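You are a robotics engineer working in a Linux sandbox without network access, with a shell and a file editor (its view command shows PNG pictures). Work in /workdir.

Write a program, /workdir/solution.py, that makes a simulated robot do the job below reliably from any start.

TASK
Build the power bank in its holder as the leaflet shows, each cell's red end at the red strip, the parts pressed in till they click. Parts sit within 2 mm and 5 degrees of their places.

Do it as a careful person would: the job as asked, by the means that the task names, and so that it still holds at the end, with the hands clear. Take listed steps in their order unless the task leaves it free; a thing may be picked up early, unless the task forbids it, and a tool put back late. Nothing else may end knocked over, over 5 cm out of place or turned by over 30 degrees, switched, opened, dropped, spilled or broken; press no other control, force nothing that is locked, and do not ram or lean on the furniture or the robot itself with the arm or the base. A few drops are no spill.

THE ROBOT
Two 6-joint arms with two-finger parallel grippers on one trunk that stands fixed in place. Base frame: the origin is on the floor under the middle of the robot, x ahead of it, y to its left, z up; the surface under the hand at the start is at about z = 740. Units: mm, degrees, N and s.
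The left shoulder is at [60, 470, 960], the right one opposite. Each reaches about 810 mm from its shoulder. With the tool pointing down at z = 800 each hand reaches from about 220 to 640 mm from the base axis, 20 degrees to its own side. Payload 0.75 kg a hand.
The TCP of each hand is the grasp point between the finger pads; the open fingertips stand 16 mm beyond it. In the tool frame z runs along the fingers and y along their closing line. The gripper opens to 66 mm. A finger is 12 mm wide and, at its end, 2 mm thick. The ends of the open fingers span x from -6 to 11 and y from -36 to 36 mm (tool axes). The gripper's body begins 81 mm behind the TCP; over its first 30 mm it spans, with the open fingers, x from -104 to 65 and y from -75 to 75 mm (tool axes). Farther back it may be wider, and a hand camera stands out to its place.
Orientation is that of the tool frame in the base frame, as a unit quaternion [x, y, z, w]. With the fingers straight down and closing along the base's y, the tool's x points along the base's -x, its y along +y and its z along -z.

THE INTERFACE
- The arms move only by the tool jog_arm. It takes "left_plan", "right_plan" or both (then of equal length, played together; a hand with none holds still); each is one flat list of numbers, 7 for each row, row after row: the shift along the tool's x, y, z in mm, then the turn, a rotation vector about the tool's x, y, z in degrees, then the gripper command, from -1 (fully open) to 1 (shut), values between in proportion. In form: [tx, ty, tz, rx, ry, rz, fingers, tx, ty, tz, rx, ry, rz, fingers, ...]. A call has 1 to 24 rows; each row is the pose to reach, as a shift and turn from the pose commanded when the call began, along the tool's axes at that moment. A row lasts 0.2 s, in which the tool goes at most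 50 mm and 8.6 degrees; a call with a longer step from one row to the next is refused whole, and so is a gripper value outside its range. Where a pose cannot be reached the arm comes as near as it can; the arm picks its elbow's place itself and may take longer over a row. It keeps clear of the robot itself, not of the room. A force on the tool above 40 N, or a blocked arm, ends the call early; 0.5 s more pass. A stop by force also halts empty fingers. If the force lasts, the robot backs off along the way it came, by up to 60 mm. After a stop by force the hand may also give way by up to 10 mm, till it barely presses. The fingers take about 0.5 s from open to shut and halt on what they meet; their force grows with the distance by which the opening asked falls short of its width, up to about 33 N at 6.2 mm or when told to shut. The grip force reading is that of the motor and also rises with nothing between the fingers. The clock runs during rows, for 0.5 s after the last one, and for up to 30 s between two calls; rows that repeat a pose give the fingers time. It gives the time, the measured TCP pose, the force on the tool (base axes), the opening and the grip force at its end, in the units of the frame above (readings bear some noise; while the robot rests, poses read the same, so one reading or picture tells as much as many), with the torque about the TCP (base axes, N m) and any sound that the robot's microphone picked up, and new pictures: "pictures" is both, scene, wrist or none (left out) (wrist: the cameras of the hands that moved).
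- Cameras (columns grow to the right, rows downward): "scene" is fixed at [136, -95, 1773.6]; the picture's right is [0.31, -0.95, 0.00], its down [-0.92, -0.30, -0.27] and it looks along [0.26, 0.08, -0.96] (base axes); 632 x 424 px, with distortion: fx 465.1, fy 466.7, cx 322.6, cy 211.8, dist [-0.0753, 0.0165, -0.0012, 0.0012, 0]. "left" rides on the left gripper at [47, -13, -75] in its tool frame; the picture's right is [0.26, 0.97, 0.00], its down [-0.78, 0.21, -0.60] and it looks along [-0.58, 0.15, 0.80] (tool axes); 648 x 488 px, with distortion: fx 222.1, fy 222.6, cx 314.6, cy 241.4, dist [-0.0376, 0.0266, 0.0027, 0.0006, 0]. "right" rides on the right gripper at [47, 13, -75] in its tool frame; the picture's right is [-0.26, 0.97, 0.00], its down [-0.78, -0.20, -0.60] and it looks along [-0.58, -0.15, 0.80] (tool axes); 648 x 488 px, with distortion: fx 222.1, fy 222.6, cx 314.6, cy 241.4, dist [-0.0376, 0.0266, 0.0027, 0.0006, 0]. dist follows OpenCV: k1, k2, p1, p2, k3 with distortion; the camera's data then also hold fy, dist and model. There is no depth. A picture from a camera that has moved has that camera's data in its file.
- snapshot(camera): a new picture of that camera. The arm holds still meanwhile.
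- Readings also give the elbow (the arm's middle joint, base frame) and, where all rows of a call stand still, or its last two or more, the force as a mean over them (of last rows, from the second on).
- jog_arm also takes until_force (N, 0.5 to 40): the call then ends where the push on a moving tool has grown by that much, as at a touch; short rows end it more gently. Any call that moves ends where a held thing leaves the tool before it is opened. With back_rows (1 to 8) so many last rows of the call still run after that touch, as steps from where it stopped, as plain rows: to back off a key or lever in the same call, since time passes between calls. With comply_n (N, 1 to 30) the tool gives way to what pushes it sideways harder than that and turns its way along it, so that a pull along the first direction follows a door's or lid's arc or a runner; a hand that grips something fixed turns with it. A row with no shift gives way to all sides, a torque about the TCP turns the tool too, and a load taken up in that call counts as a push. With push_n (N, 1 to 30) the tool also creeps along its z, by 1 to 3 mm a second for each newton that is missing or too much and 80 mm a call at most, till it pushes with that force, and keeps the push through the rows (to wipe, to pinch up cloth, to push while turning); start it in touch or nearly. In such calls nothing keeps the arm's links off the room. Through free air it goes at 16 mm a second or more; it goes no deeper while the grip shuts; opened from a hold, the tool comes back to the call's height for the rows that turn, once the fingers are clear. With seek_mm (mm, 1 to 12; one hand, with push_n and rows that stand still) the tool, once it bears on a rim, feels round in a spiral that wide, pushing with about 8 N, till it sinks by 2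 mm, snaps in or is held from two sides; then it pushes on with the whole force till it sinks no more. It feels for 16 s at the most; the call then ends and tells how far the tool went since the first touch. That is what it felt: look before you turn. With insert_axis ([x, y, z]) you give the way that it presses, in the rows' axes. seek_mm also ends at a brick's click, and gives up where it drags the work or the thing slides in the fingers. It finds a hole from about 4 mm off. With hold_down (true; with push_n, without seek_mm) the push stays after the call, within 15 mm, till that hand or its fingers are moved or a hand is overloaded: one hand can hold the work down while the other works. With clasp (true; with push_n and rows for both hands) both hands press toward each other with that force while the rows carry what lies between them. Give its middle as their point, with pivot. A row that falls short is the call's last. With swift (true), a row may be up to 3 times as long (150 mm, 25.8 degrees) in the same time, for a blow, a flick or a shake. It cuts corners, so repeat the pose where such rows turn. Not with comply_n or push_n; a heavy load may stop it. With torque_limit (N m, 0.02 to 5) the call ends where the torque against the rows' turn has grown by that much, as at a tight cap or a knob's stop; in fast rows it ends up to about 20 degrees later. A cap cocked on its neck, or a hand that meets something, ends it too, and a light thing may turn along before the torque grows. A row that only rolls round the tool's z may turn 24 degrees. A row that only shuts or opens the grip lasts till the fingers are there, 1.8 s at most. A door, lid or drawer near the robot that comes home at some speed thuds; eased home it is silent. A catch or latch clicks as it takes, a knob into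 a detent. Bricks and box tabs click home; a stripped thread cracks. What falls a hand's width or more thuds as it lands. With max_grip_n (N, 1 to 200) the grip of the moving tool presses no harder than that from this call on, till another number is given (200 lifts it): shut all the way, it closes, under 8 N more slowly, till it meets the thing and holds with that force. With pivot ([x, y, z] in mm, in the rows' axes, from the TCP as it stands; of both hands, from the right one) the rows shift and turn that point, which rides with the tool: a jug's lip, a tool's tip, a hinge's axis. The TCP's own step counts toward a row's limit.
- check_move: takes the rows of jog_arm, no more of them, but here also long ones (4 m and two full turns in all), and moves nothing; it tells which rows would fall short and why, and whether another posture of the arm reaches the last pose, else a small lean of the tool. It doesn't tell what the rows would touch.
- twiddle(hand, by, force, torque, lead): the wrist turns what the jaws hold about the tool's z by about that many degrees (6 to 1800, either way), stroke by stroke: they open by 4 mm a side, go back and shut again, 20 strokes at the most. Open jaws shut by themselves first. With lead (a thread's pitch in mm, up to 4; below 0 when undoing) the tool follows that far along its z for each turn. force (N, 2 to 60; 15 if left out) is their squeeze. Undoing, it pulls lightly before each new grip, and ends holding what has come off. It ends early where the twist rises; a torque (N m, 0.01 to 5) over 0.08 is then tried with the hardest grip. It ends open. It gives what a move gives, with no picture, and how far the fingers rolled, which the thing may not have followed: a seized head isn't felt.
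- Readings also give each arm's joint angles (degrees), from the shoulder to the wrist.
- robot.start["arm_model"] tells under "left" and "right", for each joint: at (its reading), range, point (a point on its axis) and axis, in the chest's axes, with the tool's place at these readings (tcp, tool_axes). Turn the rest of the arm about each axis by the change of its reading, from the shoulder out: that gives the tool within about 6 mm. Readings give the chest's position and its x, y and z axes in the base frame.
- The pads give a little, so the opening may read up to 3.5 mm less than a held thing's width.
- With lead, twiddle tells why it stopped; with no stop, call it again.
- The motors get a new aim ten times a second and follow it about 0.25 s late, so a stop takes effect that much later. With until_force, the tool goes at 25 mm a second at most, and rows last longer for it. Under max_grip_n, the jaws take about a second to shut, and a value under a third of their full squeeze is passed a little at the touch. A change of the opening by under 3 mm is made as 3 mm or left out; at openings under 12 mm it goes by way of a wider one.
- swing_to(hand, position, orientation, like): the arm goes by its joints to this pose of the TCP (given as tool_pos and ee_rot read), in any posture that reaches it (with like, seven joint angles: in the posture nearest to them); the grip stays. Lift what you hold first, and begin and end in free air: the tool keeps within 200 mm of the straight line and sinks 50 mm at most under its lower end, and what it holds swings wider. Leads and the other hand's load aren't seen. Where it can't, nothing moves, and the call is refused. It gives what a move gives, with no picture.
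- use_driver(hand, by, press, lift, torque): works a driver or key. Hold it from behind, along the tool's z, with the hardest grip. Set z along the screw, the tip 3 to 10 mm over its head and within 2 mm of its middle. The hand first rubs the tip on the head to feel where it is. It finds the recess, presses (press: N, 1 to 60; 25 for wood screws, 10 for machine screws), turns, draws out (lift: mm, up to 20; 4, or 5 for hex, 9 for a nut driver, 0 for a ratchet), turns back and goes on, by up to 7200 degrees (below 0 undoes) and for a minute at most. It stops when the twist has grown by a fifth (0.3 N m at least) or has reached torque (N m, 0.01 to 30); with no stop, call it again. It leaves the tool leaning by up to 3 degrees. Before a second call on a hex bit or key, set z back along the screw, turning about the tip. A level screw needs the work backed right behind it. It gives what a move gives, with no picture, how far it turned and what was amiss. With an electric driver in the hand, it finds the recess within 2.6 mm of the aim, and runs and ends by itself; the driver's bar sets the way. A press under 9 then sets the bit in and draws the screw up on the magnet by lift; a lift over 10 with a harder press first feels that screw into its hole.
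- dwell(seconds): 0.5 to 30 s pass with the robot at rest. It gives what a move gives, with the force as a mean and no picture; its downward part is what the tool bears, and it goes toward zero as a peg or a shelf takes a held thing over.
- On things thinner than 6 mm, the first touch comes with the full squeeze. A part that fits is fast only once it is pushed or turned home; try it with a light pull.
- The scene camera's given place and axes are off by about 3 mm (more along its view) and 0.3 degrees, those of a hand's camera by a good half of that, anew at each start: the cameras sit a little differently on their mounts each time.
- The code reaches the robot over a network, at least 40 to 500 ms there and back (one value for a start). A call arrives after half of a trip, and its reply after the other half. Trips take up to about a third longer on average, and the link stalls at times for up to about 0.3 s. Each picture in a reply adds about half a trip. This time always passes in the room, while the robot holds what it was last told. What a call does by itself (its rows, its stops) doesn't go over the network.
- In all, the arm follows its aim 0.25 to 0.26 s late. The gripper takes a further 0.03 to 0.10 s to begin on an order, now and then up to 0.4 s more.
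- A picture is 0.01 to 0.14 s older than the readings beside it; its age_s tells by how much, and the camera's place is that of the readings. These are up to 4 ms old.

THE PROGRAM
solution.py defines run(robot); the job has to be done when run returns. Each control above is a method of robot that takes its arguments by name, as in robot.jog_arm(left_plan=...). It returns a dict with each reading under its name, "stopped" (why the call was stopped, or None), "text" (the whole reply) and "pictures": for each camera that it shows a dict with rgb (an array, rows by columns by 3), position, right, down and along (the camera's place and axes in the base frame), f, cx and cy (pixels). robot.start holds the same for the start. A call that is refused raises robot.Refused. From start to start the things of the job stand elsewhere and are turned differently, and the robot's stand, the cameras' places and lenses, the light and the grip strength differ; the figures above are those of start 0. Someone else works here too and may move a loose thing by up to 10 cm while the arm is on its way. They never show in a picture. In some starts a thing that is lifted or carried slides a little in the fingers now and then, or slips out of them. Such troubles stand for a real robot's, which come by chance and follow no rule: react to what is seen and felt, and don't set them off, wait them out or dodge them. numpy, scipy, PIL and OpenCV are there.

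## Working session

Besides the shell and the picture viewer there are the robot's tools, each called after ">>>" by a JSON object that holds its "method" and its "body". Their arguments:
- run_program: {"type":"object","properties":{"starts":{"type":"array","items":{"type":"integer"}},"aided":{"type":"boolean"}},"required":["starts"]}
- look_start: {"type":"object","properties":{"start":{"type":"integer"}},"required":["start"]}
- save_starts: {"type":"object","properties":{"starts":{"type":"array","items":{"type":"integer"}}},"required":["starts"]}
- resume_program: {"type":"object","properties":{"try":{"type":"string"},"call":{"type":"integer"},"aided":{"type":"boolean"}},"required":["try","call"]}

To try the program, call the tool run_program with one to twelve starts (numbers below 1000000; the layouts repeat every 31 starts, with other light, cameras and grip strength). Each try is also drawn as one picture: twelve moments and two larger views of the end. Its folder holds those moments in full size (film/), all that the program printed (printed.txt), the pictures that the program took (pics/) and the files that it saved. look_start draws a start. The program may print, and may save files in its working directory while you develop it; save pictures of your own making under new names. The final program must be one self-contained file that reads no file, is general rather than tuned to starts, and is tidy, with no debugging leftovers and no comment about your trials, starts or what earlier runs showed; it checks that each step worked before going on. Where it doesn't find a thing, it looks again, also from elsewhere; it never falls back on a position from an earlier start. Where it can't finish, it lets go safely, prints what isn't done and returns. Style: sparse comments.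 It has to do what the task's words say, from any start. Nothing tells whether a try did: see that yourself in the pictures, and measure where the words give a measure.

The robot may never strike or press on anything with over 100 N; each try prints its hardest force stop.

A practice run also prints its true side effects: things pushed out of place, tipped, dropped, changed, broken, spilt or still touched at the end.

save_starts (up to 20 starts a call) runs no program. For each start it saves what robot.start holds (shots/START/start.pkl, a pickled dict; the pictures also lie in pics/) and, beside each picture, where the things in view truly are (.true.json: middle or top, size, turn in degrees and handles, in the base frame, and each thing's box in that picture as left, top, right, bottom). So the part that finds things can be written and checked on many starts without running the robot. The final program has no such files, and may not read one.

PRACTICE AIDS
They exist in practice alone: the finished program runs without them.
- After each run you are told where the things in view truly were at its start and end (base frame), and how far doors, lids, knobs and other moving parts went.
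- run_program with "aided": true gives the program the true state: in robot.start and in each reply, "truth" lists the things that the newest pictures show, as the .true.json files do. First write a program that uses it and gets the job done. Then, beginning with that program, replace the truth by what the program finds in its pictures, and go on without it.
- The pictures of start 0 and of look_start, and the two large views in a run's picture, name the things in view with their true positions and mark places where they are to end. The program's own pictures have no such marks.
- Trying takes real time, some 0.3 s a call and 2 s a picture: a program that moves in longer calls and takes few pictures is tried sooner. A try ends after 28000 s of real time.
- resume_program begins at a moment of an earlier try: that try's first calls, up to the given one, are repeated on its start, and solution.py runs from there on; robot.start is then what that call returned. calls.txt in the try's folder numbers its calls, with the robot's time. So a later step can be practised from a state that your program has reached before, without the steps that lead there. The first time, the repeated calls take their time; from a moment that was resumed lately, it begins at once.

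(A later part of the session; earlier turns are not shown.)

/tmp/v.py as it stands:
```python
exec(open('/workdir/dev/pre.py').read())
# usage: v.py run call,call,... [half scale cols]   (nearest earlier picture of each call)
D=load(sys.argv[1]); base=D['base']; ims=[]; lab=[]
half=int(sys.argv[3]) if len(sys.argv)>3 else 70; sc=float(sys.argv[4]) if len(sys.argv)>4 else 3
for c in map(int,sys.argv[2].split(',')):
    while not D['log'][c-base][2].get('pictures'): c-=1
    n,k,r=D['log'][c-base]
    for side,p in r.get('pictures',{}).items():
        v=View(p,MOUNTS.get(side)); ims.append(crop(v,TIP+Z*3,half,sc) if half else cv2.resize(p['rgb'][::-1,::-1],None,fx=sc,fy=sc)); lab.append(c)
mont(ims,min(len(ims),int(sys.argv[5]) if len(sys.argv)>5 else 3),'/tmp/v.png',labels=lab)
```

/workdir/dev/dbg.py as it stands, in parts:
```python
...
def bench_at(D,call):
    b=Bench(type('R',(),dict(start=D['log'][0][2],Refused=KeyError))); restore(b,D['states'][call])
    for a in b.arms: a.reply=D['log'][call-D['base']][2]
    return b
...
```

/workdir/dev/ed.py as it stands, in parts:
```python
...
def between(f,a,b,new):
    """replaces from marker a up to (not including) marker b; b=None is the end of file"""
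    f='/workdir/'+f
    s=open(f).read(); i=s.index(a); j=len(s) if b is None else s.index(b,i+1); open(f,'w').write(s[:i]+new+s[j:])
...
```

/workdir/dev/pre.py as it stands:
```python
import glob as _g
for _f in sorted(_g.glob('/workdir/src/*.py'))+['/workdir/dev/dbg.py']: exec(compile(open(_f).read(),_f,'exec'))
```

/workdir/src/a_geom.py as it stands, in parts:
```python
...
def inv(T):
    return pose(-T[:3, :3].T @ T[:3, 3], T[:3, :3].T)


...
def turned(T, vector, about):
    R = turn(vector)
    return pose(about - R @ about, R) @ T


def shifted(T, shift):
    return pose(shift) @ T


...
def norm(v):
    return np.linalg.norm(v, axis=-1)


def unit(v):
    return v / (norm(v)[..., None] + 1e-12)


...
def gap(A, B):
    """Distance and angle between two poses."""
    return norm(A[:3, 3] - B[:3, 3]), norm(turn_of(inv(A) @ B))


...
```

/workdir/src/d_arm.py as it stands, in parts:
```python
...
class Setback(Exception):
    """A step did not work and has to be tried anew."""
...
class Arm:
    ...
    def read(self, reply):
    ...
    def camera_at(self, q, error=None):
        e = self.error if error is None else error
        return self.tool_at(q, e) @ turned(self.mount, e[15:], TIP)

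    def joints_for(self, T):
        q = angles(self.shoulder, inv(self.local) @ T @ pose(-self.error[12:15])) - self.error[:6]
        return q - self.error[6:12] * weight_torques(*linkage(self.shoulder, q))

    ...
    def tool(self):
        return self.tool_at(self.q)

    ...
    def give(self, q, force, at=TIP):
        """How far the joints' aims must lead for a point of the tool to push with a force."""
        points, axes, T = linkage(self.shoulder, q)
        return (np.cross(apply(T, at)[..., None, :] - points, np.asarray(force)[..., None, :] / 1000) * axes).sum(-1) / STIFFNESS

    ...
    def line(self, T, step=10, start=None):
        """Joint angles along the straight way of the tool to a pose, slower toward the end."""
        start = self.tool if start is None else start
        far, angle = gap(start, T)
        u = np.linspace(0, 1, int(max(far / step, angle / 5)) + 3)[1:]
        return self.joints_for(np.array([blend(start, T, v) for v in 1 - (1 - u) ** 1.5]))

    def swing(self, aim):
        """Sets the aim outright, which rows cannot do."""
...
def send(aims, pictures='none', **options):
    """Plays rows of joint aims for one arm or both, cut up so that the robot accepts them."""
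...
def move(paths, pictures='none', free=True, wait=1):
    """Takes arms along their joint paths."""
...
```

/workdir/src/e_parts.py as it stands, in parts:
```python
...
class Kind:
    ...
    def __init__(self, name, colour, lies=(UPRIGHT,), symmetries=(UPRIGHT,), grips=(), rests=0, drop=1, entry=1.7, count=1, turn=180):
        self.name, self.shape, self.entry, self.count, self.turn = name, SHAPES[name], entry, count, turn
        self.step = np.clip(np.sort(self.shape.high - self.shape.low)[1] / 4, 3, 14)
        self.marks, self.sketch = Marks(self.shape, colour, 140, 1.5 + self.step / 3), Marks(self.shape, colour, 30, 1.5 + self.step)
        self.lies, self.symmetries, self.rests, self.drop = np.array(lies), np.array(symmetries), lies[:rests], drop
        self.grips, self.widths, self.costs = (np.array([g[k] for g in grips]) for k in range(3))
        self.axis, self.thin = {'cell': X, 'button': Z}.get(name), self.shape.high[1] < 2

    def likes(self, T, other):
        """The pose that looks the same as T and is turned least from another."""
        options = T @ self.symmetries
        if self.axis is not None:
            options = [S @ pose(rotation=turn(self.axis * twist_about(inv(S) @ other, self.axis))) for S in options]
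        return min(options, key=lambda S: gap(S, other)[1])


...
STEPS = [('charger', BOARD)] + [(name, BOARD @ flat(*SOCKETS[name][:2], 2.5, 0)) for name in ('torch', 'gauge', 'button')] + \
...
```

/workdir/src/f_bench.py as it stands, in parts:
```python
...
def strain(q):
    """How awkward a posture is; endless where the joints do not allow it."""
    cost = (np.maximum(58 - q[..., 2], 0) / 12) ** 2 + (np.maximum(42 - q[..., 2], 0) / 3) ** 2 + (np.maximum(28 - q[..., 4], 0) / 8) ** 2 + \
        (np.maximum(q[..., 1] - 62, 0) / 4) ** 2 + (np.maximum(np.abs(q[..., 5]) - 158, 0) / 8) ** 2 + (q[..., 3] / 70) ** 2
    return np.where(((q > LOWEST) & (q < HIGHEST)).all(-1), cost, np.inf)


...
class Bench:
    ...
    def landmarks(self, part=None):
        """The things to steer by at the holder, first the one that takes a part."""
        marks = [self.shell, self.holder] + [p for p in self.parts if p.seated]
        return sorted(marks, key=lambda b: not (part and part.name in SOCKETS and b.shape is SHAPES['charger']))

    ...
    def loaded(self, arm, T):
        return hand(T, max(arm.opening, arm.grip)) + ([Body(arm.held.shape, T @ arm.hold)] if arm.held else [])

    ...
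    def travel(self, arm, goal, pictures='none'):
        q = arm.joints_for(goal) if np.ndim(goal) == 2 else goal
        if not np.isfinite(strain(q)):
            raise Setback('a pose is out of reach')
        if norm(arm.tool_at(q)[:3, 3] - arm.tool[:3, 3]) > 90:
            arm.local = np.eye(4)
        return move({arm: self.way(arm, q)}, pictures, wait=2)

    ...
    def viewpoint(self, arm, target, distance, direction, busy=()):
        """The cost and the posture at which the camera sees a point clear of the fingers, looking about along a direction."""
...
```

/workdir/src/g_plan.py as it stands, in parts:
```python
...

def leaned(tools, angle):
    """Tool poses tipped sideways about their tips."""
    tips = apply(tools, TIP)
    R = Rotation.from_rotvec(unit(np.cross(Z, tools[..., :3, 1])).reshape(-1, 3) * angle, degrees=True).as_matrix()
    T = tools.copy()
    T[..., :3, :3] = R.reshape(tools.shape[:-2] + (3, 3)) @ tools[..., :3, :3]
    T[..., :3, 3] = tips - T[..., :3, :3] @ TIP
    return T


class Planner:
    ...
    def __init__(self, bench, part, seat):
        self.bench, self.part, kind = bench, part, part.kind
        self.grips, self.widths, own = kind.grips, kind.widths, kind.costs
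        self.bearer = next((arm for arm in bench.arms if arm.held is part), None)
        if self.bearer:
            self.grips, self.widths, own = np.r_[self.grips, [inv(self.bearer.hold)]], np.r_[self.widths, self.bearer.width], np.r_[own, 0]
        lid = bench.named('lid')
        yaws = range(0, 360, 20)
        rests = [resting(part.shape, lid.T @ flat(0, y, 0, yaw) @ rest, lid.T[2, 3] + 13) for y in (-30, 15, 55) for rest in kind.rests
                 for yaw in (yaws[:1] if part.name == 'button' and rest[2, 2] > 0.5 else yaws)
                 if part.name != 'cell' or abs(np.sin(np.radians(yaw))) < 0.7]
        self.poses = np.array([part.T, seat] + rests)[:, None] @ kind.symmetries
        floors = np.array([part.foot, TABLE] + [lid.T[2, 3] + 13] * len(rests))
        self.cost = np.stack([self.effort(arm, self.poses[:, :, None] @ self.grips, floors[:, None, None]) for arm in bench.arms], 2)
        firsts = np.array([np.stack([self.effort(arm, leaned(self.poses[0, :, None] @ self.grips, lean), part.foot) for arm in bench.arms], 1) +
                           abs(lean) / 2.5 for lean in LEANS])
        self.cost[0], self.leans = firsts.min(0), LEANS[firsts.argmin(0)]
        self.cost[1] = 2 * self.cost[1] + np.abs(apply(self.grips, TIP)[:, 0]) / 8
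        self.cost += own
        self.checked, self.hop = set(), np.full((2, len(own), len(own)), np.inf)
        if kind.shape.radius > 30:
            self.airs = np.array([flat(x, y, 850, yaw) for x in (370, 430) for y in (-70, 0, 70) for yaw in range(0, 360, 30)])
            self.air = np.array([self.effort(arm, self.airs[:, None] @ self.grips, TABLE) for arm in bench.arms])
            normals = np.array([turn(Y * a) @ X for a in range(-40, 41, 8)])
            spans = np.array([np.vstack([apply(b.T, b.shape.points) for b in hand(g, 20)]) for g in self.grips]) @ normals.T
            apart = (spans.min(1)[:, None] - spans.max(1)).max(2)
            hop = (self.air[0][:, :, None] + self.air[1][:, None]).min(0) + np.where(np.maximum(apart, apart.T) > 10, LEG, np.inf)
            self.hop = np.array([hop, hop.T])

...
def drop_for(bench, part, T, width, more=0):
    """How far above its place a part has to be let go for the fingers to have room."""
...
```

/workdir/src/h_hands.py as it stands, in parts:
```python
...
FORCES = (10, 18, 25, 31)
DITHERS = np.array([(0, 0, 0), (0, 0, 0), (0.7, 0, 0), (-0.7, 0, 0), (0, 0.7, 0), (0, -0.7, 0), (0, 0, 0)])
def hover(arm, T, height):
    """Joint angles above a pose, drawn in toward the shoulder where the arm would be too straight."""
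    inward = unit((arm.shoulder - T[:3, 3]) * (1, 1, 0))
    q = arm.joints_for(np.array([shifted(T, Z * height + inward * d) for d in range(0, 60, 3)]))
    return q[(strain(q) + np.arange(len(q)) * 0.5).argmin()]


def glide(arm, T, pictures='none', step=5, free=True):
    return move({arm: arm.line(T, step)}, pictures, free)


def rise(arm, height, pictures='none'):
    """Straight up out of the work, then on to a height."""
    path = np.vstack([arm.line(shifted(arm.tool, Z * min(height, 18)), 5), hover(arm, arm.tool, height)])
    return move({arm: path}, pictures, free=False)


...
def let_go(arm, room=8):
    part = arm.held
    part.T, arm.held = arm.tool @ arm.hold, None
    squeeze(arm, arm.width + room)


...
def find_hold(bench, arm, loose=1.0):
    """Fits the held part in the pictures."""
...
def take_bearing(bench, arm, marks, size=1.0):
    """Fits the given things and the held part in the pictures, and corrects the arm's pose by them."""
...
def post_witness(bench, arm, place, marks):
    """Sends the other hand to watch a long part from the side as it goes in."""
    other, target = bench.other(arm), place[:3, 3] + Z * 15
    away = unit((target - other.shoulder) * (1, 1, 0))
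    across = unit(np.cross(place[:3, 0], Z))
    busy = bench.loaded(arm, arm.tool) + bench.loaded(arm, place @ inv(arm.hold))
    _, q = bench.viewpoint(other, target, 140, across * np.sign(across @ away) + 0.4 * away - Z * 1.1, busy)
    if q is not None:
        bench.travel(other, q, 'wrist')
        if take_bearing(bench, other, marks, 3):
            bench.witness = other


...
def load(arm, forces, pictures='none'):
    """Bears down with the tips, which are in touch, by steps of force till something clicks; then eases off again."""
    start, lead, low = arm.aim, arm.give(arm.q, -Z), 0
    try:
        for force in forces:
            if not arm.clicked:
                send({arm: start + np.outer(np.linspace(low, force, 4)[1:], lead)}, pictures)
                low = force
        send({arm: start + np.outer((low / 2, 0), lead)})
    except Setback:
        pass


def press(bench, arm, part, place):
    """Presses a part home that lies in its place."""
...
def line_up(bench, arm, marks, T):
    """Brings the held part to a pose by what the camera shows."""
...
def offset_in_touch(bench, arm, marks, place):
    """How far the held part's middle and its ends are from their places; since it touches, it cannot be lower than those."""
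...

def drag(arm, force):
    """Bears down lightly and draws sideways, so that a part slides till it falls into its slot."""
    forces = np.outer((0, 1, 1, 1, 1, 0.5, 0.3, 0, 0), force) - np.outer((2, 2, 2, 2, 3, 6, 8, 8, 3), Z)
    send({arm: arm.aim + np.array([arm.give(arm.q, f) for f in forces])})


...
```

>>> {"method": "resume_program", "body": {"try": "038_start7", "call": 414, "aided": true}}

```text
start 7: the program ran to its end; ended at 1219 s after 149 calls; force stops 0; side effects: none; picture: runs/040_start7/film.png
truly, at the start (base frame, mm): red contact strip middle [639.0, 203.0, 754.0], turned -91.0 degrees; white contact strip middle [593.0, 204.0, 754.0], turned -91.0 degrees; protection board middle [524.0, -246.0, 754.0], turned -108.0 degrees; round cell middle [322.0, 182.0, 749.0], turned -146.0 degrees; round cell middle [416.0, 207.0, 755.0], turned 89.0 degrees; round cell middle [416.0, 124.0, 755.0], turned 104.0 degrees; round cell middle [515.0, 259.0, 755.0], turned -91.0 degrees; round cell middle [514.0, 205.0, 755.0], turned -91.0 degrees; round cell middle [530.0, 100.0, 752.0], turned 130.0 degrees; charger board middle [473.0, -317.0, 759.0], turned -111.0 degrees; charge gauge middle [505.0, -202.0, 751.0], turned 168.0 degrees; power button middle [387.0, -320.0, 750.0], turned -144.0 degrees; torch module middle [332.0, 20.0, 745.0], turned -50.0 degrees; upper shell middle [420.0, -23.0, 767.0], turned -81.0 degrees; parts board middle [445.0, -258.0, 747.0], turned -108.0 degrees; lower shell middle [535.0, -35.0, 762.0], turned -90.0 degrees
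truly, at the end (base frame, mm): red contact strip middle [570.0, -14.0, 767.0], turned -90.0 degrees; white contact strip middle [501.0, -14.0, 767.0], turned -90.0 degrees; protection board middle [535.0, -84.0, 767.0], turned 0.0 degrees; round cell middle [322.0, 182.0, 749.0], turned -146.0 degrees; round cell middle [416.0, 207.0, 755.0], turned 89.0 degrees; round cell middle [537.0, -47.0, 776.0], turned -83.0 degrees; round cell middle [515.0, 259.0, 755.0], turned -91.0 degrees; round cell middle [514.0, 205.0, 755.0], turned -91.0 degrees; round cell middle [535.0, -70.0, 768.0], turned 91.0 degrees; charger board middle [536.0, -106.0, 762.0], turned -90.0 degrees; charge gauge middle [536.0, -99.0, 769.0], turned -91.0 degrees; power button middle [511.0, -99.0, 768.0], turned 62.0 degrees; torch module middle [562.0, -110.0, 767.0], turned 90.0 degrees; upper shell middle [420.0, -23.0, 767.0], turned -81.0 degrees; lower shell middle [535.0, -35.0, 762.0], turned -90.0 degrees; thumb nut middle [450.0, 445.0, 758.0], turned -90.0 degrees
.74 true [535 -69 776] t143 y102
493  touch [-0.8 -0.1  6.8] ends [-0.3 -1.2  1.5] [-1.2  1.  12.1] true [535 -69 776] t143 y102
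497  bearing True [ 0.2  0.9 -0.3] sh 0.85 
504  load True 1 [ 0.2 -0.5 -5.6] [4.0, 5.1, 10.3] 
506 DONE cell
508  look [ 0.02 -0.04 -1.  ] 119
508 EXAMINE cell True [423.6 123.2 752. ] z[-0.01 -0.    1.  ] h-165 true [416 124 755] t5 y104
508 PLAN cell pick:l/12@0 rest:l/8@0 pick:r/24@0 seat:r/24@0
509  refit [-0.7  0.1 -0.2] [-0.  0. -1.] sc 1.20 sh 0.82 [422.9 123.3 751.8] z[ 0.03 -0.17  0.98] h-166 true [416 124 755] t5 y104
510  refit [ 0.7 -0.2  0.4] [-0.  0.  0.] sc 1.18 sh 0.82 [423.6 123.1 752.1] z[ 0.04 -0.17  0.98] h-166 true [416 124 755] t5 y104
516  hold d [ 0.4  0.1 -1.1] [ 0.1  1.3 -0.4] sh 0.88 op 17.0 true [416 123 790] t5 y104
516  picked
516 PLAN cell rest:l/7@-0 pick:r/24@0 seat:r/24@0
518  bearing True [ 0.5  1.1 -1.2] sh 0.98 rel [-123.7  -11.    27.6] [-0.   0.1  8.3] sh 0.92 true [412  29 798] t15 y-82
522 PLAN cell pick:r/24@0 seat:r/24@0
524  refit [ 0.6 -0.3 -1. ] [ 0. -1. -1.] sc 1.21 sh 0.95 [417.9  29.1 779.5] z[-0.01  0.    1.  ] h8 true [412  30 782] t17 y-81
525  refit [ 0.1 -0.1  0.3] [-0.  0.  0.] sc 1.33 sh 0.98 [417.9  29.  779.8] z[-0.01  0.    1.  ] h9 true [412  30 782] t17 y-81
532  hold d [ 0.2 -0.1 -0.7] [-0.   0.4 -0.1] sh 0.84 op 17.0 true [411  29 814] t17 y-81
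532  picked
532 PLAN cell seat:r/24@0
533  hold d [-0.2 -0.1  0.6] [-0.  -1.  -0.1] sh 0.78 op 17.0 true [536 -49 805] t17 y-90
533  bearing True [ 0.3  0.4 -0. ] sh 0.85 rel [ 0.9 -0.7 36.3] [-0.   1.9 -0. ] sh 0.79 true [536 -49 805] t17 y-90
533  hold d [-0. -0.  0.] [-0. -0. -0.] sh 0.79 op 17.0 true [536 -49 805] t17 y-90
534  bearing True [0.4 0.6 0.2] sh 0.80 rel [ 0.3  0.4 24. ] [-0.   0.   0.1] sh 0.85 true [535 -48 793] t18 y-90
538  bearing True [-0.1 -0.   0.1] sh 0.84 rel [-2.  -1.2 15.8] [-0.   0.3 -0.1] sh 0.87 true [533 -50 785] t17 y-90
544  load False 1 [-2.7 -0.4 -6.9] [-4.2, -4.1, 6.8] 
545  bearing True [-0.6 -0.5 -0.4] sh 0.83 rel [-0.3  1.5  6.3] [ 0.  -7.3  0.7] sh 0.80 true [536 -47 777] t21 y-86
545  touch [-0.3  1.5  6.3] ends [-0.   1.1  2.2] [-0.6  1.9 10.4] true [536 -47 777] t21 y-86
547  bearing True [-0.1 -0.   0. ] sh 0.84 rel [0.1 1.4 7. ] [  0.  -10.5   0.5] sh 0.84 true [536 -47 777] t21 y-86
547  touch [0.1 1.4 7. ] ends [0.6 1.1 1.1] [-0.4  1.7 12.8] true [536 -47 777] t21 y-86
551  bearing True [0.  0.2 0.2] sh 0.79 
561  load False 4 [-0.4 -1.7 -1. ] [-11.7, -14.0, 33.7] 
563 DONE cell
```

```bash
cd /workdir; cut -c1-140 runs/040_start7/printed.txt | head -50
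```

```text
416  look [ 0.78 -0.03 -0.63] 137
416 EXAMINE white strip True [599.7 203.1 754.5] z[-0. -0.  1.] h90 true [593 204 754] t0 y-91
416 PLAN white strip pick:l/32@0 seat:l/32@0
418  refit [ 0.7 -0.7  0.6] [-0.  0. -0.] sc 0.51 sh 0.62 [600.4 202.4 755.1] z[-0. -0.  1.] h-91 true [593 204 754] t0 y-91
419  refit [-0.1  0.6 -0. ] [ 0. -0.  0.] sc 0.59 sh 0.65 [600.3 203.  755.1] z[-0. -0.  1.] h-91 true [593 204 754] t0 y-91
424  hold d [-0.  0.  0.] [-0.6 -0.  -0.3] sh 0.82 op 0.7 true [593 203 789] t1 y-91
424  picked
424 PLAN white strip seat:l/32@0
425  hold d [-0.  -0.1  0. ] [ 0.4 -0.1  0.2] sh 0.65 op 0.7 true [499 -16 801] t1 y-90
425  bearing True [ 0.1 -0.5  1. ] sh 0.74 rel [-1.  -2.1 34.3] [-0.1 -0.3  0.1] sh 0.64 true [499 -16 801] t1 y-90
425  hold d [-0.  0.  0.] [-0.  -0.1 -0. ] sh 0.66 op 0.7 true [499 -16 801] t1 y-90
426  bearing True [-0.3 -0.  -0.4] sh 0.82 rel [-0.5  0.3 15.6] [ 0.1 -0.1 -0.1] sh 0.78 true [500 -14 782] t1 y-90
430  bearing True [ 0.  -0.4 -0.4] sh 0.81 rel [ 1.1 -0.2 10.4] [-0.1 -0.4 -0.2] sh 0.80 true [502 -14 777] t1 y-90
434  load False 1 [-0.2  0.3 -1.1] [0.1, -0.6, 9.3] 
435  bearing True [-0.2 -0.2  0.2] sh 0.83 rel [-0.2 -3.9  1.7] [-0.6  0.2 -0.8] sh 0.78 true [501 -17 771] t4 y-90
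435  touch [-0.2 -3.9  1.7] ends [ 0.7 -3.9  1. ] [-1.1 -3.9  2.3] true [501 -17 771] t4 y-90
436  bearing True [ 0.4  0.2 -0. ] sh 0.80 rel [ 0.9 -2.3 12. ] [-0.6 -0.6  0.3] sh 0.83 true [502 -16 782] t4 y-89
439  bearing True [-0.   0.  -0.1] sh 0.80 rel [ 1.   0.3 11.8] [0.  0.3 0.3] sh 0.82 true [502 -13 782] t4 y-89
443  load False 1 [ 0.3  0.6 -0.1] [-1.1, 1.5, 9.8] 
444  bearing True [-0.6 -0.2 -0.1] sh 0.85 rel [ 0.3 -0.4 -1.8] [-0.4  0.5 -0.3] sh 0.71 true [502 -14 768] t2 y-90
444  touch [ 0.6 -0.1  0.3] ends [ 0.9 -0.1 -0.2] [ 0.2 -0.1  0.8] true [502 -14 768] t2 y-90
449  load False 4 [0.2 0.1 0.3] [7.9, -7.1, 31.7] 
450  bearing True [-0.2 -0.1 -0.1] sh 0.87 rel [ 0.4 -0.1  0.6] [-0.5  1.4 -0.3] sh 0.72 true [502 -14 768] t1 y-90
450  touch [ 0.4 -0.1  0.6] ends [ 0.8 -0.1 -0. ] [ 0.1 -0.1  1.2] true [502 -14 768] t1 y-90
454 DONE white strip
455  look [-0.06 -0.07 -1.  ] 121
455 EXAMINE cell True [537.1  99.  750.9] z[-0.1  -0.07  0.99] h36 true [530 100 752] t141 y130
455 PLAN cell pick:l/10@-12 rest:l/8@-12 pick:r/24@0 seat:r/24@0
456  refit [-0.1  0.1 -1.3] [ 0.  0. -0.] sc 1.13 sh 0.87 [537.   99.1 749.6] z[-0.2   0.07  0.98] h36 true [530 100 752] t141 y130
457  refit [0.4 0.  0.2] [ 0. -0.  0.] sc 1.18 sh 0.87 [537.4  99.2 749.8] z[-0.21  0.07  0.98] h36 true [530 100 752] t141 y130
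464  hold d [ 0.2  0.1 -0.7] [-0.   1.6  1.1] sh 0.78 op 17.0 true [532 100 787] t139 y129
464  picked
464 PLAN cell rest:l/7@-13 pick:r/24@0 seat:r/24@0
465  bearing True [-1.5  0.1  0.9] sh 0.98 rel [-126.1  -11.    30.2] [-0.   0.3 28.5] sh 0.88 true [409  30 799] t130 y117
469 PLAN cell pick:r/24@0 seat:r/24@0
473  refit [-0.3  1.5 -0.8] [ 0. -1. -0.] sc 1.19 sh 0.96 [418.8  29.7 779.7] z[-0.02  0.    1.  ] h29 true [413  30 782] t138 y119
474  refit [ 0.3 -0.8  0.3] [-0.  0.  0.] sc 1.33 sh 0.98 [419.1  28.9 780. ] z[-0.02  0.    1.  ] h29 true [413  30 782] t138 y119
481  hold d [-0.  -0.1 -0.5] [-0.1  0.7  0.1] sh 0.87 op 17.0 true [412  29 813] t139 y119
481  picked
481 PLAN cell seat:r/25@-1
482  hold d [-0.2 -0.1  0.8] [-0.1 -1.6  0. ] sh 0.85 op 17.0 true [532 -71 806] t148 y89
482  bearing True [ 0.5 -0.4 -0.2] sh 0.85 rel [-3.3 -1.3 36.7] [-0.   1.7 -0.1] sh 0.89 true [532 -71 806] t148 y89
482  hold d [-0.  0. -0.] [ 0. -0. -0.] sh 0.86 op 17.0 true [532 -71 806] t148 y89
483  bearing True [0.2 0.3 0.5] sh 0.85 rel [-0.9 -0.4 23. ] [-0.   0.1  0.1] sh 0.90 true [534 -70 792] t148 y90
487  bearing True [ 0.  -0.2 -0. ] sh 0.85 rel [-0.   0.  16.5] [-0.   0.2 -0.1] sh 0.92 true [535 -69 786] t148 y90
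490  load False 1 [-1.9 -1.3 -7.4] [1.2, 0.4, 6.2] 
491  bearing True [-0.6 -0.  -0.1] sh 0.88 rel [-1.  -0.2  6.4] [ 0.  -5.8  1.6] sh 0.66 true [535 -69 776] t143 y102
491  touch [-1.  -0.2  6.4] ends [-0.8 -1.1  3.2] [-1.2  0.8  9.7] true [535 -69 776] t143 y102
493  bearing True [-0.1  0.  -0. ] sh 0.88 rel [-0.8 -0.1  6.8] [ 0.  -9.5  2. ] sh 0.74 true [535 -69 776] t143 y102
493  touch [-0.8 -0.1  6.8] ends [-0.3 -1.2  1.5] [-1.2  1.  12.1] true [535 -69 776] t143 y102
```

```bash
cd /workdir; python /tmp/v.py 40 487,491,497,538,545,551 100 2.1 3; python - <<'EOF'
exec(open('/workdir/dev/pre.py').read())
D=load(40)
for c in range(534,548):
    b=bench_at(D,c); A=b.arms[1]; n,k,r=D['log'][c-D['base']]; print(c,n,len(k.get('right_plan',[]))//7,(A.tip-b.shell.T[:3,3]).round(1),r.get('right_wrist_force'),(A.q-A.aim).round(2))
EOF
```

```text
534 jog_arm 6 [  0.8 -12.1  48.6] [8.3, 8.3, -0.5] [-0.36  1.34  0.14  0.32  0.17 -0.4 ]
535 jog_arm 5 [  0.3 -13.3  43. ] [-2.7, -2.5, 2.6] [-0.17  0.78  0.15  0.22  0.32 -0.27]
536 jog_arm 3 [  1.5 -12.2  42.8] [-6.0, -6.6, 1.6] [-0.26  0.88  0.78 -0.03 -0.03  0.09]
537 jog_arm 3 [ -1.4 -13.6  40.3] [7.1, 7.5, -6.4] [-0.33  2.36  0.48  0.28  0.11 -0.03]
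538 snapshot 0 [ -1.6 -13.6  40.4] None [-0.33  2.36  0.48  0.28  0.11 -0.03]
539 jog_arm 5 [ -0.1 -12.1  43.4] [-11.9, -13.0, 1.4] [0.11 0.77 0.95 0.2  0.13 0.15]
540 jog_arm 3 [  0.2 -11.9  43.7] [-12.7, -12.5, 1.8] [0.26 0.79 0.88 0.14 0.21 0.14]
541 jog_arm 3 [ -0.3 -12.7  42.1] [-2.4, -1.8, 1.4] [ 0.26  0.74  0.62 -0.01 -0.09  0.13]
542 jog_arm 10 [  3.7 -10.2  39. ] [-7.7, -8.7, 6.2] [-0.01 -0.05  0.86 -0.25 -0.04  0.2 ]
543 jog_arm 3 [  1.6 -10.4  31.8] [-4.2, -4.1, 6.8] [ 0.04 -0.12  0.44 -0.23 -0.55 -0.05]
544 jog_arm 2 [  1.  -10.6  32.1] [-6.3, -8.0, 2.4] [ 0.06  0.58  0.74  0.14  0.15 -0.2 ]
545 snapshot 0 [  0.4 -11.1  31.7] None [ 0.06  0.58  0.74  0.14  0.15 -0.2 ]
546 jog_arm 2 [  0.8 -11.2  31.7] [-5.0, -6.1, 3.2] [ 0.05  0.6   0.73  0.03  0.09 -0.24]
547 snapshot 0 [  0.7 -11.2  31.7] None [ 0.05  0.6   0.73  0.03  0.09 -0.24]
```

View /tmp/v.png

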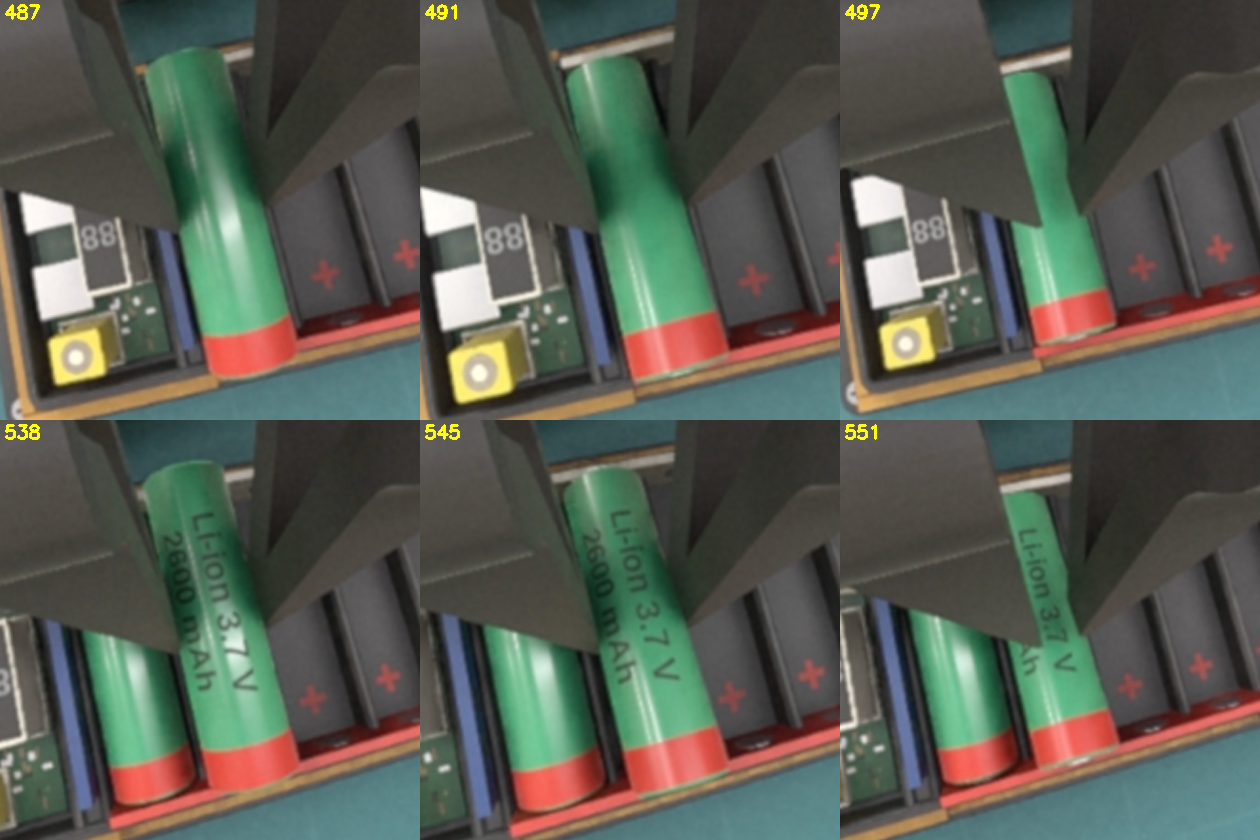

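```bash
cd /workdir; python - <<'EOF'
exec(open('/workdir/dev/pre.py').read())
D=load(40)
for c,k in ((425,6),(482,7)):
    b=bench_at(D,c); arm=next(a for a in b.arms if a.held); p=arm.held; place=p.kind.likes(b.shell.T@STEPS[k][1],arm.tool@arm.hold)
    other, target = b.other(arm), place[:3, 3] + Z * 15
    away = unit((target - other.shoulder) * (1, 1, 0)); across = unit(np.cross(place[:3, 0], Z))
    busy = b.loaded(arm, arm.tool) + b.loaded(arm, place @ inv(arm.hold))
    d=across * np.sign(across @ away) + 0.4 * away - Z * 1.1
    for dist in (140,180,220):
        t=time.time(); cost,q=b.viewpoint(other,target,dist,d,busy); print(c,dist,cost,q,time.time()-t, None if q is None else (other.camera_at(q)[:3,3]-target,unit(d)))
EOF
```

```text
425 140 inf None 0.8066189289093018 None
425 180 3.6610649835061158 [46.66 24.86 97.35 -2.1  23.37 61.97] 0.45725321769714355 (array([-138.23,  -60.7 ,  166.78]), array([ 0.75,  0.17, -0.64]))
425 220 1.4414390739571301 [46.49 25.72 96.7  -1.85 23.15 61.6 ] 0.024189472198486328 (array([-135.16,  -59.35,  163.07]), array([ 0.75,  0.17, -0.64]))
482 140 inf None 0.8932304382324219 None
482 180 inf None 0.6745736598968506 None
482 220 4.913812901301835 [-32.13  36.63  79.31 -48.78  43.17  95.11] 0.40916943550109863 (array([-46.75, 224.67, 132.58]), array([ 0.16, -0.75, -0.64]))
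```

```bash
cd /workdir; ./e <<'EOF'
sub(H,"bench.viewpoint(other, target, 140,","bench.viewpoint(other, target, 200,")
sub(G,"        self.poses = np.array([part.T, seat] + rests)[:, None] @ kind.symmetries\n",
      "        self.poses = np.array([part.T, nosed(seat, kind.nose / 2)] + rests)[:, None] @ kind.symmetries\n")
sub(G,"def leaned(",'''def nosed(T, angle):
    """A pose with its far end tipped down."""
    return turned(T, Y * angle, T[:3, 3])


def leaned(''')
sub(E,"self.shape.high[1] < 2\n","self.shape.high[1] < 2\n        self.nose = 8 * (name == 'cell')\n")
between(H,"def drag(",None,'''def way_in(part, place, drop, outward):
    """The poses through which a part goes into its place, from just above it."""
    entry = part.kind.entry
    if part.name == 'cell':  # the red end first, and against its strip
        stops = (-3.5, 8, entry + 8), (-3.5, 8, entry + 0.5), (2, 8, entry + 0.5), (2, 4, entry - 5), (0, 2, drop)
        return [shifted(nosed(place, angle), (x, 0, z)) for x, angle, z in stops]
    if 'strip' in part.name:  # down on the ribs, and along them to the wall
        stops = (-1.2, entry + 2.5), (-1.2, entry - 2.5), (2, entry - 3.5), (1.5, entry - 6), (0.5, drop - 1)
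        return [shifted(place, (outward * x, 0.7, z)) for x, z in stops]
    stops = [entry + 2.5, entry - 3] + [drop - 1] * part.kind.thin
    return [shifted(place, Z * z) for z in stops]


def follow(arm, poses, pictures='none'):
    """Takes the held part slowly through poses."""
    tools = [arm.tool] + [T @ inv(arm.hold) for T in poses]
    move({arm: np.vstack([arm.line(B, 2, A) for A, B in zip(tools, tools[1:])])}, pictures, free=False)


def seat(bench, part, step):
    arm, kind, marks, hold = step.arm, part.kind, bench.landmarks(part), step.arm.hold
    bench.travel(arm, hover(arm, step.T @ inv(hold), kind.entry + 22), 'wrist')
    find_hold(bench, arm)
    if not take_bearing(bench, arm, marks, 3):
        raise Setback('the shell is not seen')
    if kind.thin:
        post_witness(bench, arm, step.T, marks)
        find_hold(bench, arm)
    place = nosed(kind.likes(step.T, step.T @ inv(hold) @ arm.hold), -kind.nose / 2)
    drop = drop_for(bench, part, place @ inv(arm.hold), arm.width, 3) if kind.entry > 5 else 0
    if drop is None or not np.isfinite(strain(arm.joints_for(place @ inv(arm.hold)))) or gap(hold, arm.hold)[1] > 12:
        raise Setback(f'the {part.name} has shifted in the fingers')
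    way = way_in(part, place, drop, np.sign(place[0, 3] - bench.shell.T[0, 3]))
    glide(arm, shifted(way[0], Z * 5) @ inv(arm.hold), 'wrist')
    arm.clicked = False
    for dither in DITHERS:
        line_up(bench, arm, marks, shifted(way[0], dither))
        follow(arm, [shifted(T, dither) for T in way[1:]])
        load(arm, [5] * (part.name != 'cell'))
        off = offset_in_touch(bench, arm, marks, place)
        if arm.clicked or norm(off[0, :2]) < 2 and off[0, 2] < drop + 3 and off[:, 2].max() < max(drop + 5, kind.entry - 4):
            load(arm, FORCES * (part.name != 'cell'))
            if arm.clicked or kind.entry > 5:
                break
        glide(arm, shifted(arm.tool, Z * (kind.entry + 4 - off[:, 2].min())), 'wrist', 3, False)
    else:
        raise Setback(f'the {part.name} does not go in')
    let_go(arm, 4 if part.name == 'cell' else 8)
    part.T, part.seated = place, True
    rise(arm, 20)
    arm.swing(arm.aim)
    if part.name == 'cell' and not arm.clicked:
        press(bench, arm, part, place)
    rise(arm, 30)
''')
sub(H,"""    start, lead, low = arm.aim, arm.give(arm.q, -Z), 0
    try:
""","""    start, lead, low = arm.aim, arm.give(arm.q, -Z), 0
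    try:
""")
sub(H,"        send({arm: start + np.outer((low / 2, 0), lead)})\n","        if low:\n            send({arm: start + np.outer((low / 2, 0), lead)})\n")
EOF
./mk r2 "st=(40,454),steps=[7,8,9,10,11,12],v=1"
```

```text
(no output)
```

>>> {"method": "resume_program", "body": {"try": "040_start7", "call": 454, "aided": true}}

```text
start 7: the program ran to its end; ended at 1475 s after 221 calls; force stops 0; side effects: none; picture: runs/041_start7/film.png
truly, at the start (base frame, mm): red contact strip middle [639.0, 203.0, 754.0], turned -91.0 degrees; white contact strip middle [593.0, 204.0, 754.0], turned -91.0 degrees; protection board middle [524.0, -246.0, 754.0], turned -108.0 degrees; round cell middle [322.0, 182.0, 749.0], turned -146.0 degrees; round cell middle [416.0, 207.0, 755.0], turned 89.0 degrees; round cell middle [416.0, 124.0, 755.0], turned 104.0 degrees; round cell middle [515.0, 259.0, 755.0], turned -91.0 degrees; round cell middle [514.0, 205.0, 755.0], turned -91.0 degrees; round cell middle [530.0, 100.0, 752.0], turned 130.0 degrees; charger board middle [473.0, -317.0, 759.0], turned -111.0 degrees; charge gauge middle [505.0, -202.0, 751.0], turned 168.0 degrees; power button middle [387.0, -320.0, 750.0], turned -144.0 degrees; torch module middle [332.0, 20.0, 745.0], turned -50.0 degrees; upper shell middle [420.0, -23.0, 767.0], turned -81.0 degrees; parts board middle [445.0, -258.0, 747.0], turned -108.0 degrees; lower shell middle [535.0, -35.0, 762.0], turned -90.0 degrees
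truly, at the end (base frame, mm): red contact strip middle [569.0, -14.0, 767.0], turned -90.0 degrees; white contact strip middle [501.0, -15.0, 767.0], turned -90.0 degrees; protection board middle [535.0, -84.0, 767.0], turned 0.0 degrees; round cell middle [535.0, 41.0, 767.0], turned -89.0 degrees; round cell middle [535.0, -4.0, 767.0], turned -90.0 degrees; round cell middle [535.0, -48.0, 767.0], turned -90.0 degrees; round cell middle [535.0, 18.0, 767.0], turned -90.0 degrees; round cell middle [535.0, -26.0, 767.0], turned -90.0 degrees; round cell middle [535.0, -70.0, 768.0], turned 90.0 degrees; charger board middle [536.0, -107.0, 762.0], turned -90.0 degrees; charge gauge middle [535.0, -99.0, 769.0], turned -90.0 degrees; torch module middle [562.0, -111.0, 767.0], turned 90.0 degrees; upper shell middle [420.0, -23.0, 767.0], turned -81.0 degrees; lower shell middle [535.0, -35.0, 762.0], turned -90.0 degrees; parts board middle [420.0, -23.0, 756.0], turned -79.0 degrees; parts board middle [521.0, 204.0, 746.0], turned -91.0 degrees
455 EXAMINE cell True [536.8  99.2 749.9] z[-0.08 -0.06  0.99] h36 true [530 100 752] t141 y130
455 PLAN cell pick:l/10@-12 rest:l/8@-12 pick:r/24@0 seat:r/20@0
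464 PLAN cell rest:l/6@-11 pick:r/24@0 seat:r/20@0
469 PLAN cell pick:r/24@0 seat:r/20@0
479 PLAN cell seat:r/19@0
487  touch [-0.2 -1.3  6.9] ends [-0.2 -1.   7.9] [-0.2 -1.5  5.8] true [536 -71 776] t130 y88
498  load True 1 [ 0.2 -0.7 -3.1] [6.6, 7.2, 14.1] 
500 DONE cell
502 EXAMINE cell True [423.8 123.4 751.9] z[-0.01 -0.    1.  ] h-165 true [416 124 755] t5 y104
502 PLAN cell pick:l/12@0 rest:l/8@0 pick:r/32@0 seat:r/28@0
511 PLAN cell rest:l/7@1 pick:r/32@0 seat:r/28@0
517 PLAN cell pick:r/32@0 seat:r/28@0
525 PLAN cell seat:r/29@0
533  touch [-0.2  0.8  5.2] ends [-0.1  0.8  6.2] [-0.2  0.9  4.2] true [535 -47 774] t18 y-90
545  load True 2 [-0.2 -1.2 -6. ] [-4.6, -6.5, 18.8] 
547 DONE cell
549 EXAMINE cell True [519.9 204.5 753.3] z[-0.03 -0.    1.  ] h-0 true [514 205 755] t3 y-91
549 PLAN cell pick:l/34@0 seat:l/34@0
558 PLAN cell seat:l/35@1
566  touch [-0.1 -0.2  6.4] ends [-0.1  0.   7.4] [-0.1 -0.5  5.4] true [535 -24 775] t22 y-90
577  load True 1 [-0.2  1.5 -5.7] [-3.6, 4.5, 13.2] 
579 DONE cell
580 EXAMINE cell True [422.9 205.  752.6] z[ 0. -0.  1.] h180 true [416 206 755] t1 y89
580 PLAN cell pick:l/32@-12 seat:l/30@-12
589 PLAN cell seat:l/31@-12
598  touch [-0.1 -0.1  6.7] ends [-0.1 -0.1  7.6] [-0.2 -0.2  5.8] true [535  -3 775] t8 y-90
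609  load True 1 [-0.5  3.6 -6.8] [2.8, -2.0, 13.5] 
611 DONE cell
612 EXAMINE cell True [520.3 257.6 754.1] z[-0.02  0.    1.  ] h-0 true [515 259 755] t1 y-91
612 PLAN cell pick:l/25@0 seat:l/22@0
618 PLAN cell seat:l/21@-0
629  touch [ 0.  -0.8  5.9] ends [ 0.  -0.6  6.8] [-0.  -1.1  5.1] true [535  18 774] t12 y-90
640  load True 1 [ 1.   3.4 -3.8] [0.2, -0.3, 14.6] 
642 DONE cell
643 EXAMINE cell True [328.1 181.  745.2] z[-0.01  0.02  1.  ] h-55 true [322 182 749] t0 y-146
643 PLAN cell pick:l/32@0 seat:l/22@0
654 PLAN cell seat:l/22@0
662  touch [ 0.3 -0.3  5.4] ends [ 0.4 -0.2  6.4] [ 0.3 -0.4  4.4] true [535  40 774] t10 y-90
673  load True 1 [ 1.2  5.3 -4.3] [1.9, -1.6, 12.6] 
675 DONE cell
```

```bash
cd /workdir; cut -c1-140 runs/041_start7/printed.txt | head -24
```

```text
455 EXAMINE cell True [536.8  99.2 749.9] z[-0.08 -0.06  0.99] h36 true [530 100 752] t141 y130
455 PLAN cell pick:l/10@-12 rest:l/8@-12 pick:r/24@0 seat:r/20@0
464 PLAN cell rest:l/6@-11 pick:r/24@0 seat:r/20@0
469 PLAN cell pick:r/24@0 seat:r/20@0
479 PLAN cell seat:r/19@0
487  touch [-0.2 -1.3  6.9] ends [-0.2 -1.   7.9] [-0.2 -1.5  5.8] true [536 -71 776] t130 y88
498  load True 1 [ 0.2 -0.7 -3.1] [6.6, 7.2, 14.1] 
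500 DONE cell
502 EXAMINE cell True [423.8 123.4 751.9] z[-0.01 -0.    1.  ] h-165 true [416 124 755] t5 y104
502 PLAN cell pick:l/12@0 rest:l/8@0 pick:r/32@0 seat:r/28@0
511 PLAN cell rest:l/7@1 pick:r/32@0 seat:r/28@0
517 PLAN cell pick:r/32@0 seat:r/28@0
525 PLAN cell seat:r/29@0
533  touch [-0.2  0.8  5.2] ends [-0.1  0.8  6.2] [-0.2  0.9  4.2] true [535 -47 774] t18 y-90
545  load True 2 [-0.2 -1.2 -6. ] [-4.6, -6.5, 18.8] 
547 DONE cell
549 EXAMINE cell True [519.9 204.5 753.3] z[-0.03 -0.    1.  ] h-0 true [514 205 755] t3 y-91
549 PLAN cell pick:l/34@0 seat:l/34@0
558 PLAN cell seat:l/35@1
566  touch [-0.1 -0.2  6.4] ends [-0.1  0.   7.4] [-0.1 -0.5  5.4] true [535 -24 775] t22 y-90
577  load True 1 [-0.2  1.5 -5.7] [-3.6, 4.5, 13.2] 
579 DONE cell
580 EXAMINE cell True [422.9 205.  752.6] z[ 0. -0.  1.] h180 true [416 206 755] t1 y89
580 PLAN cell pick:l/32@-12 seat:l/30@-12
```

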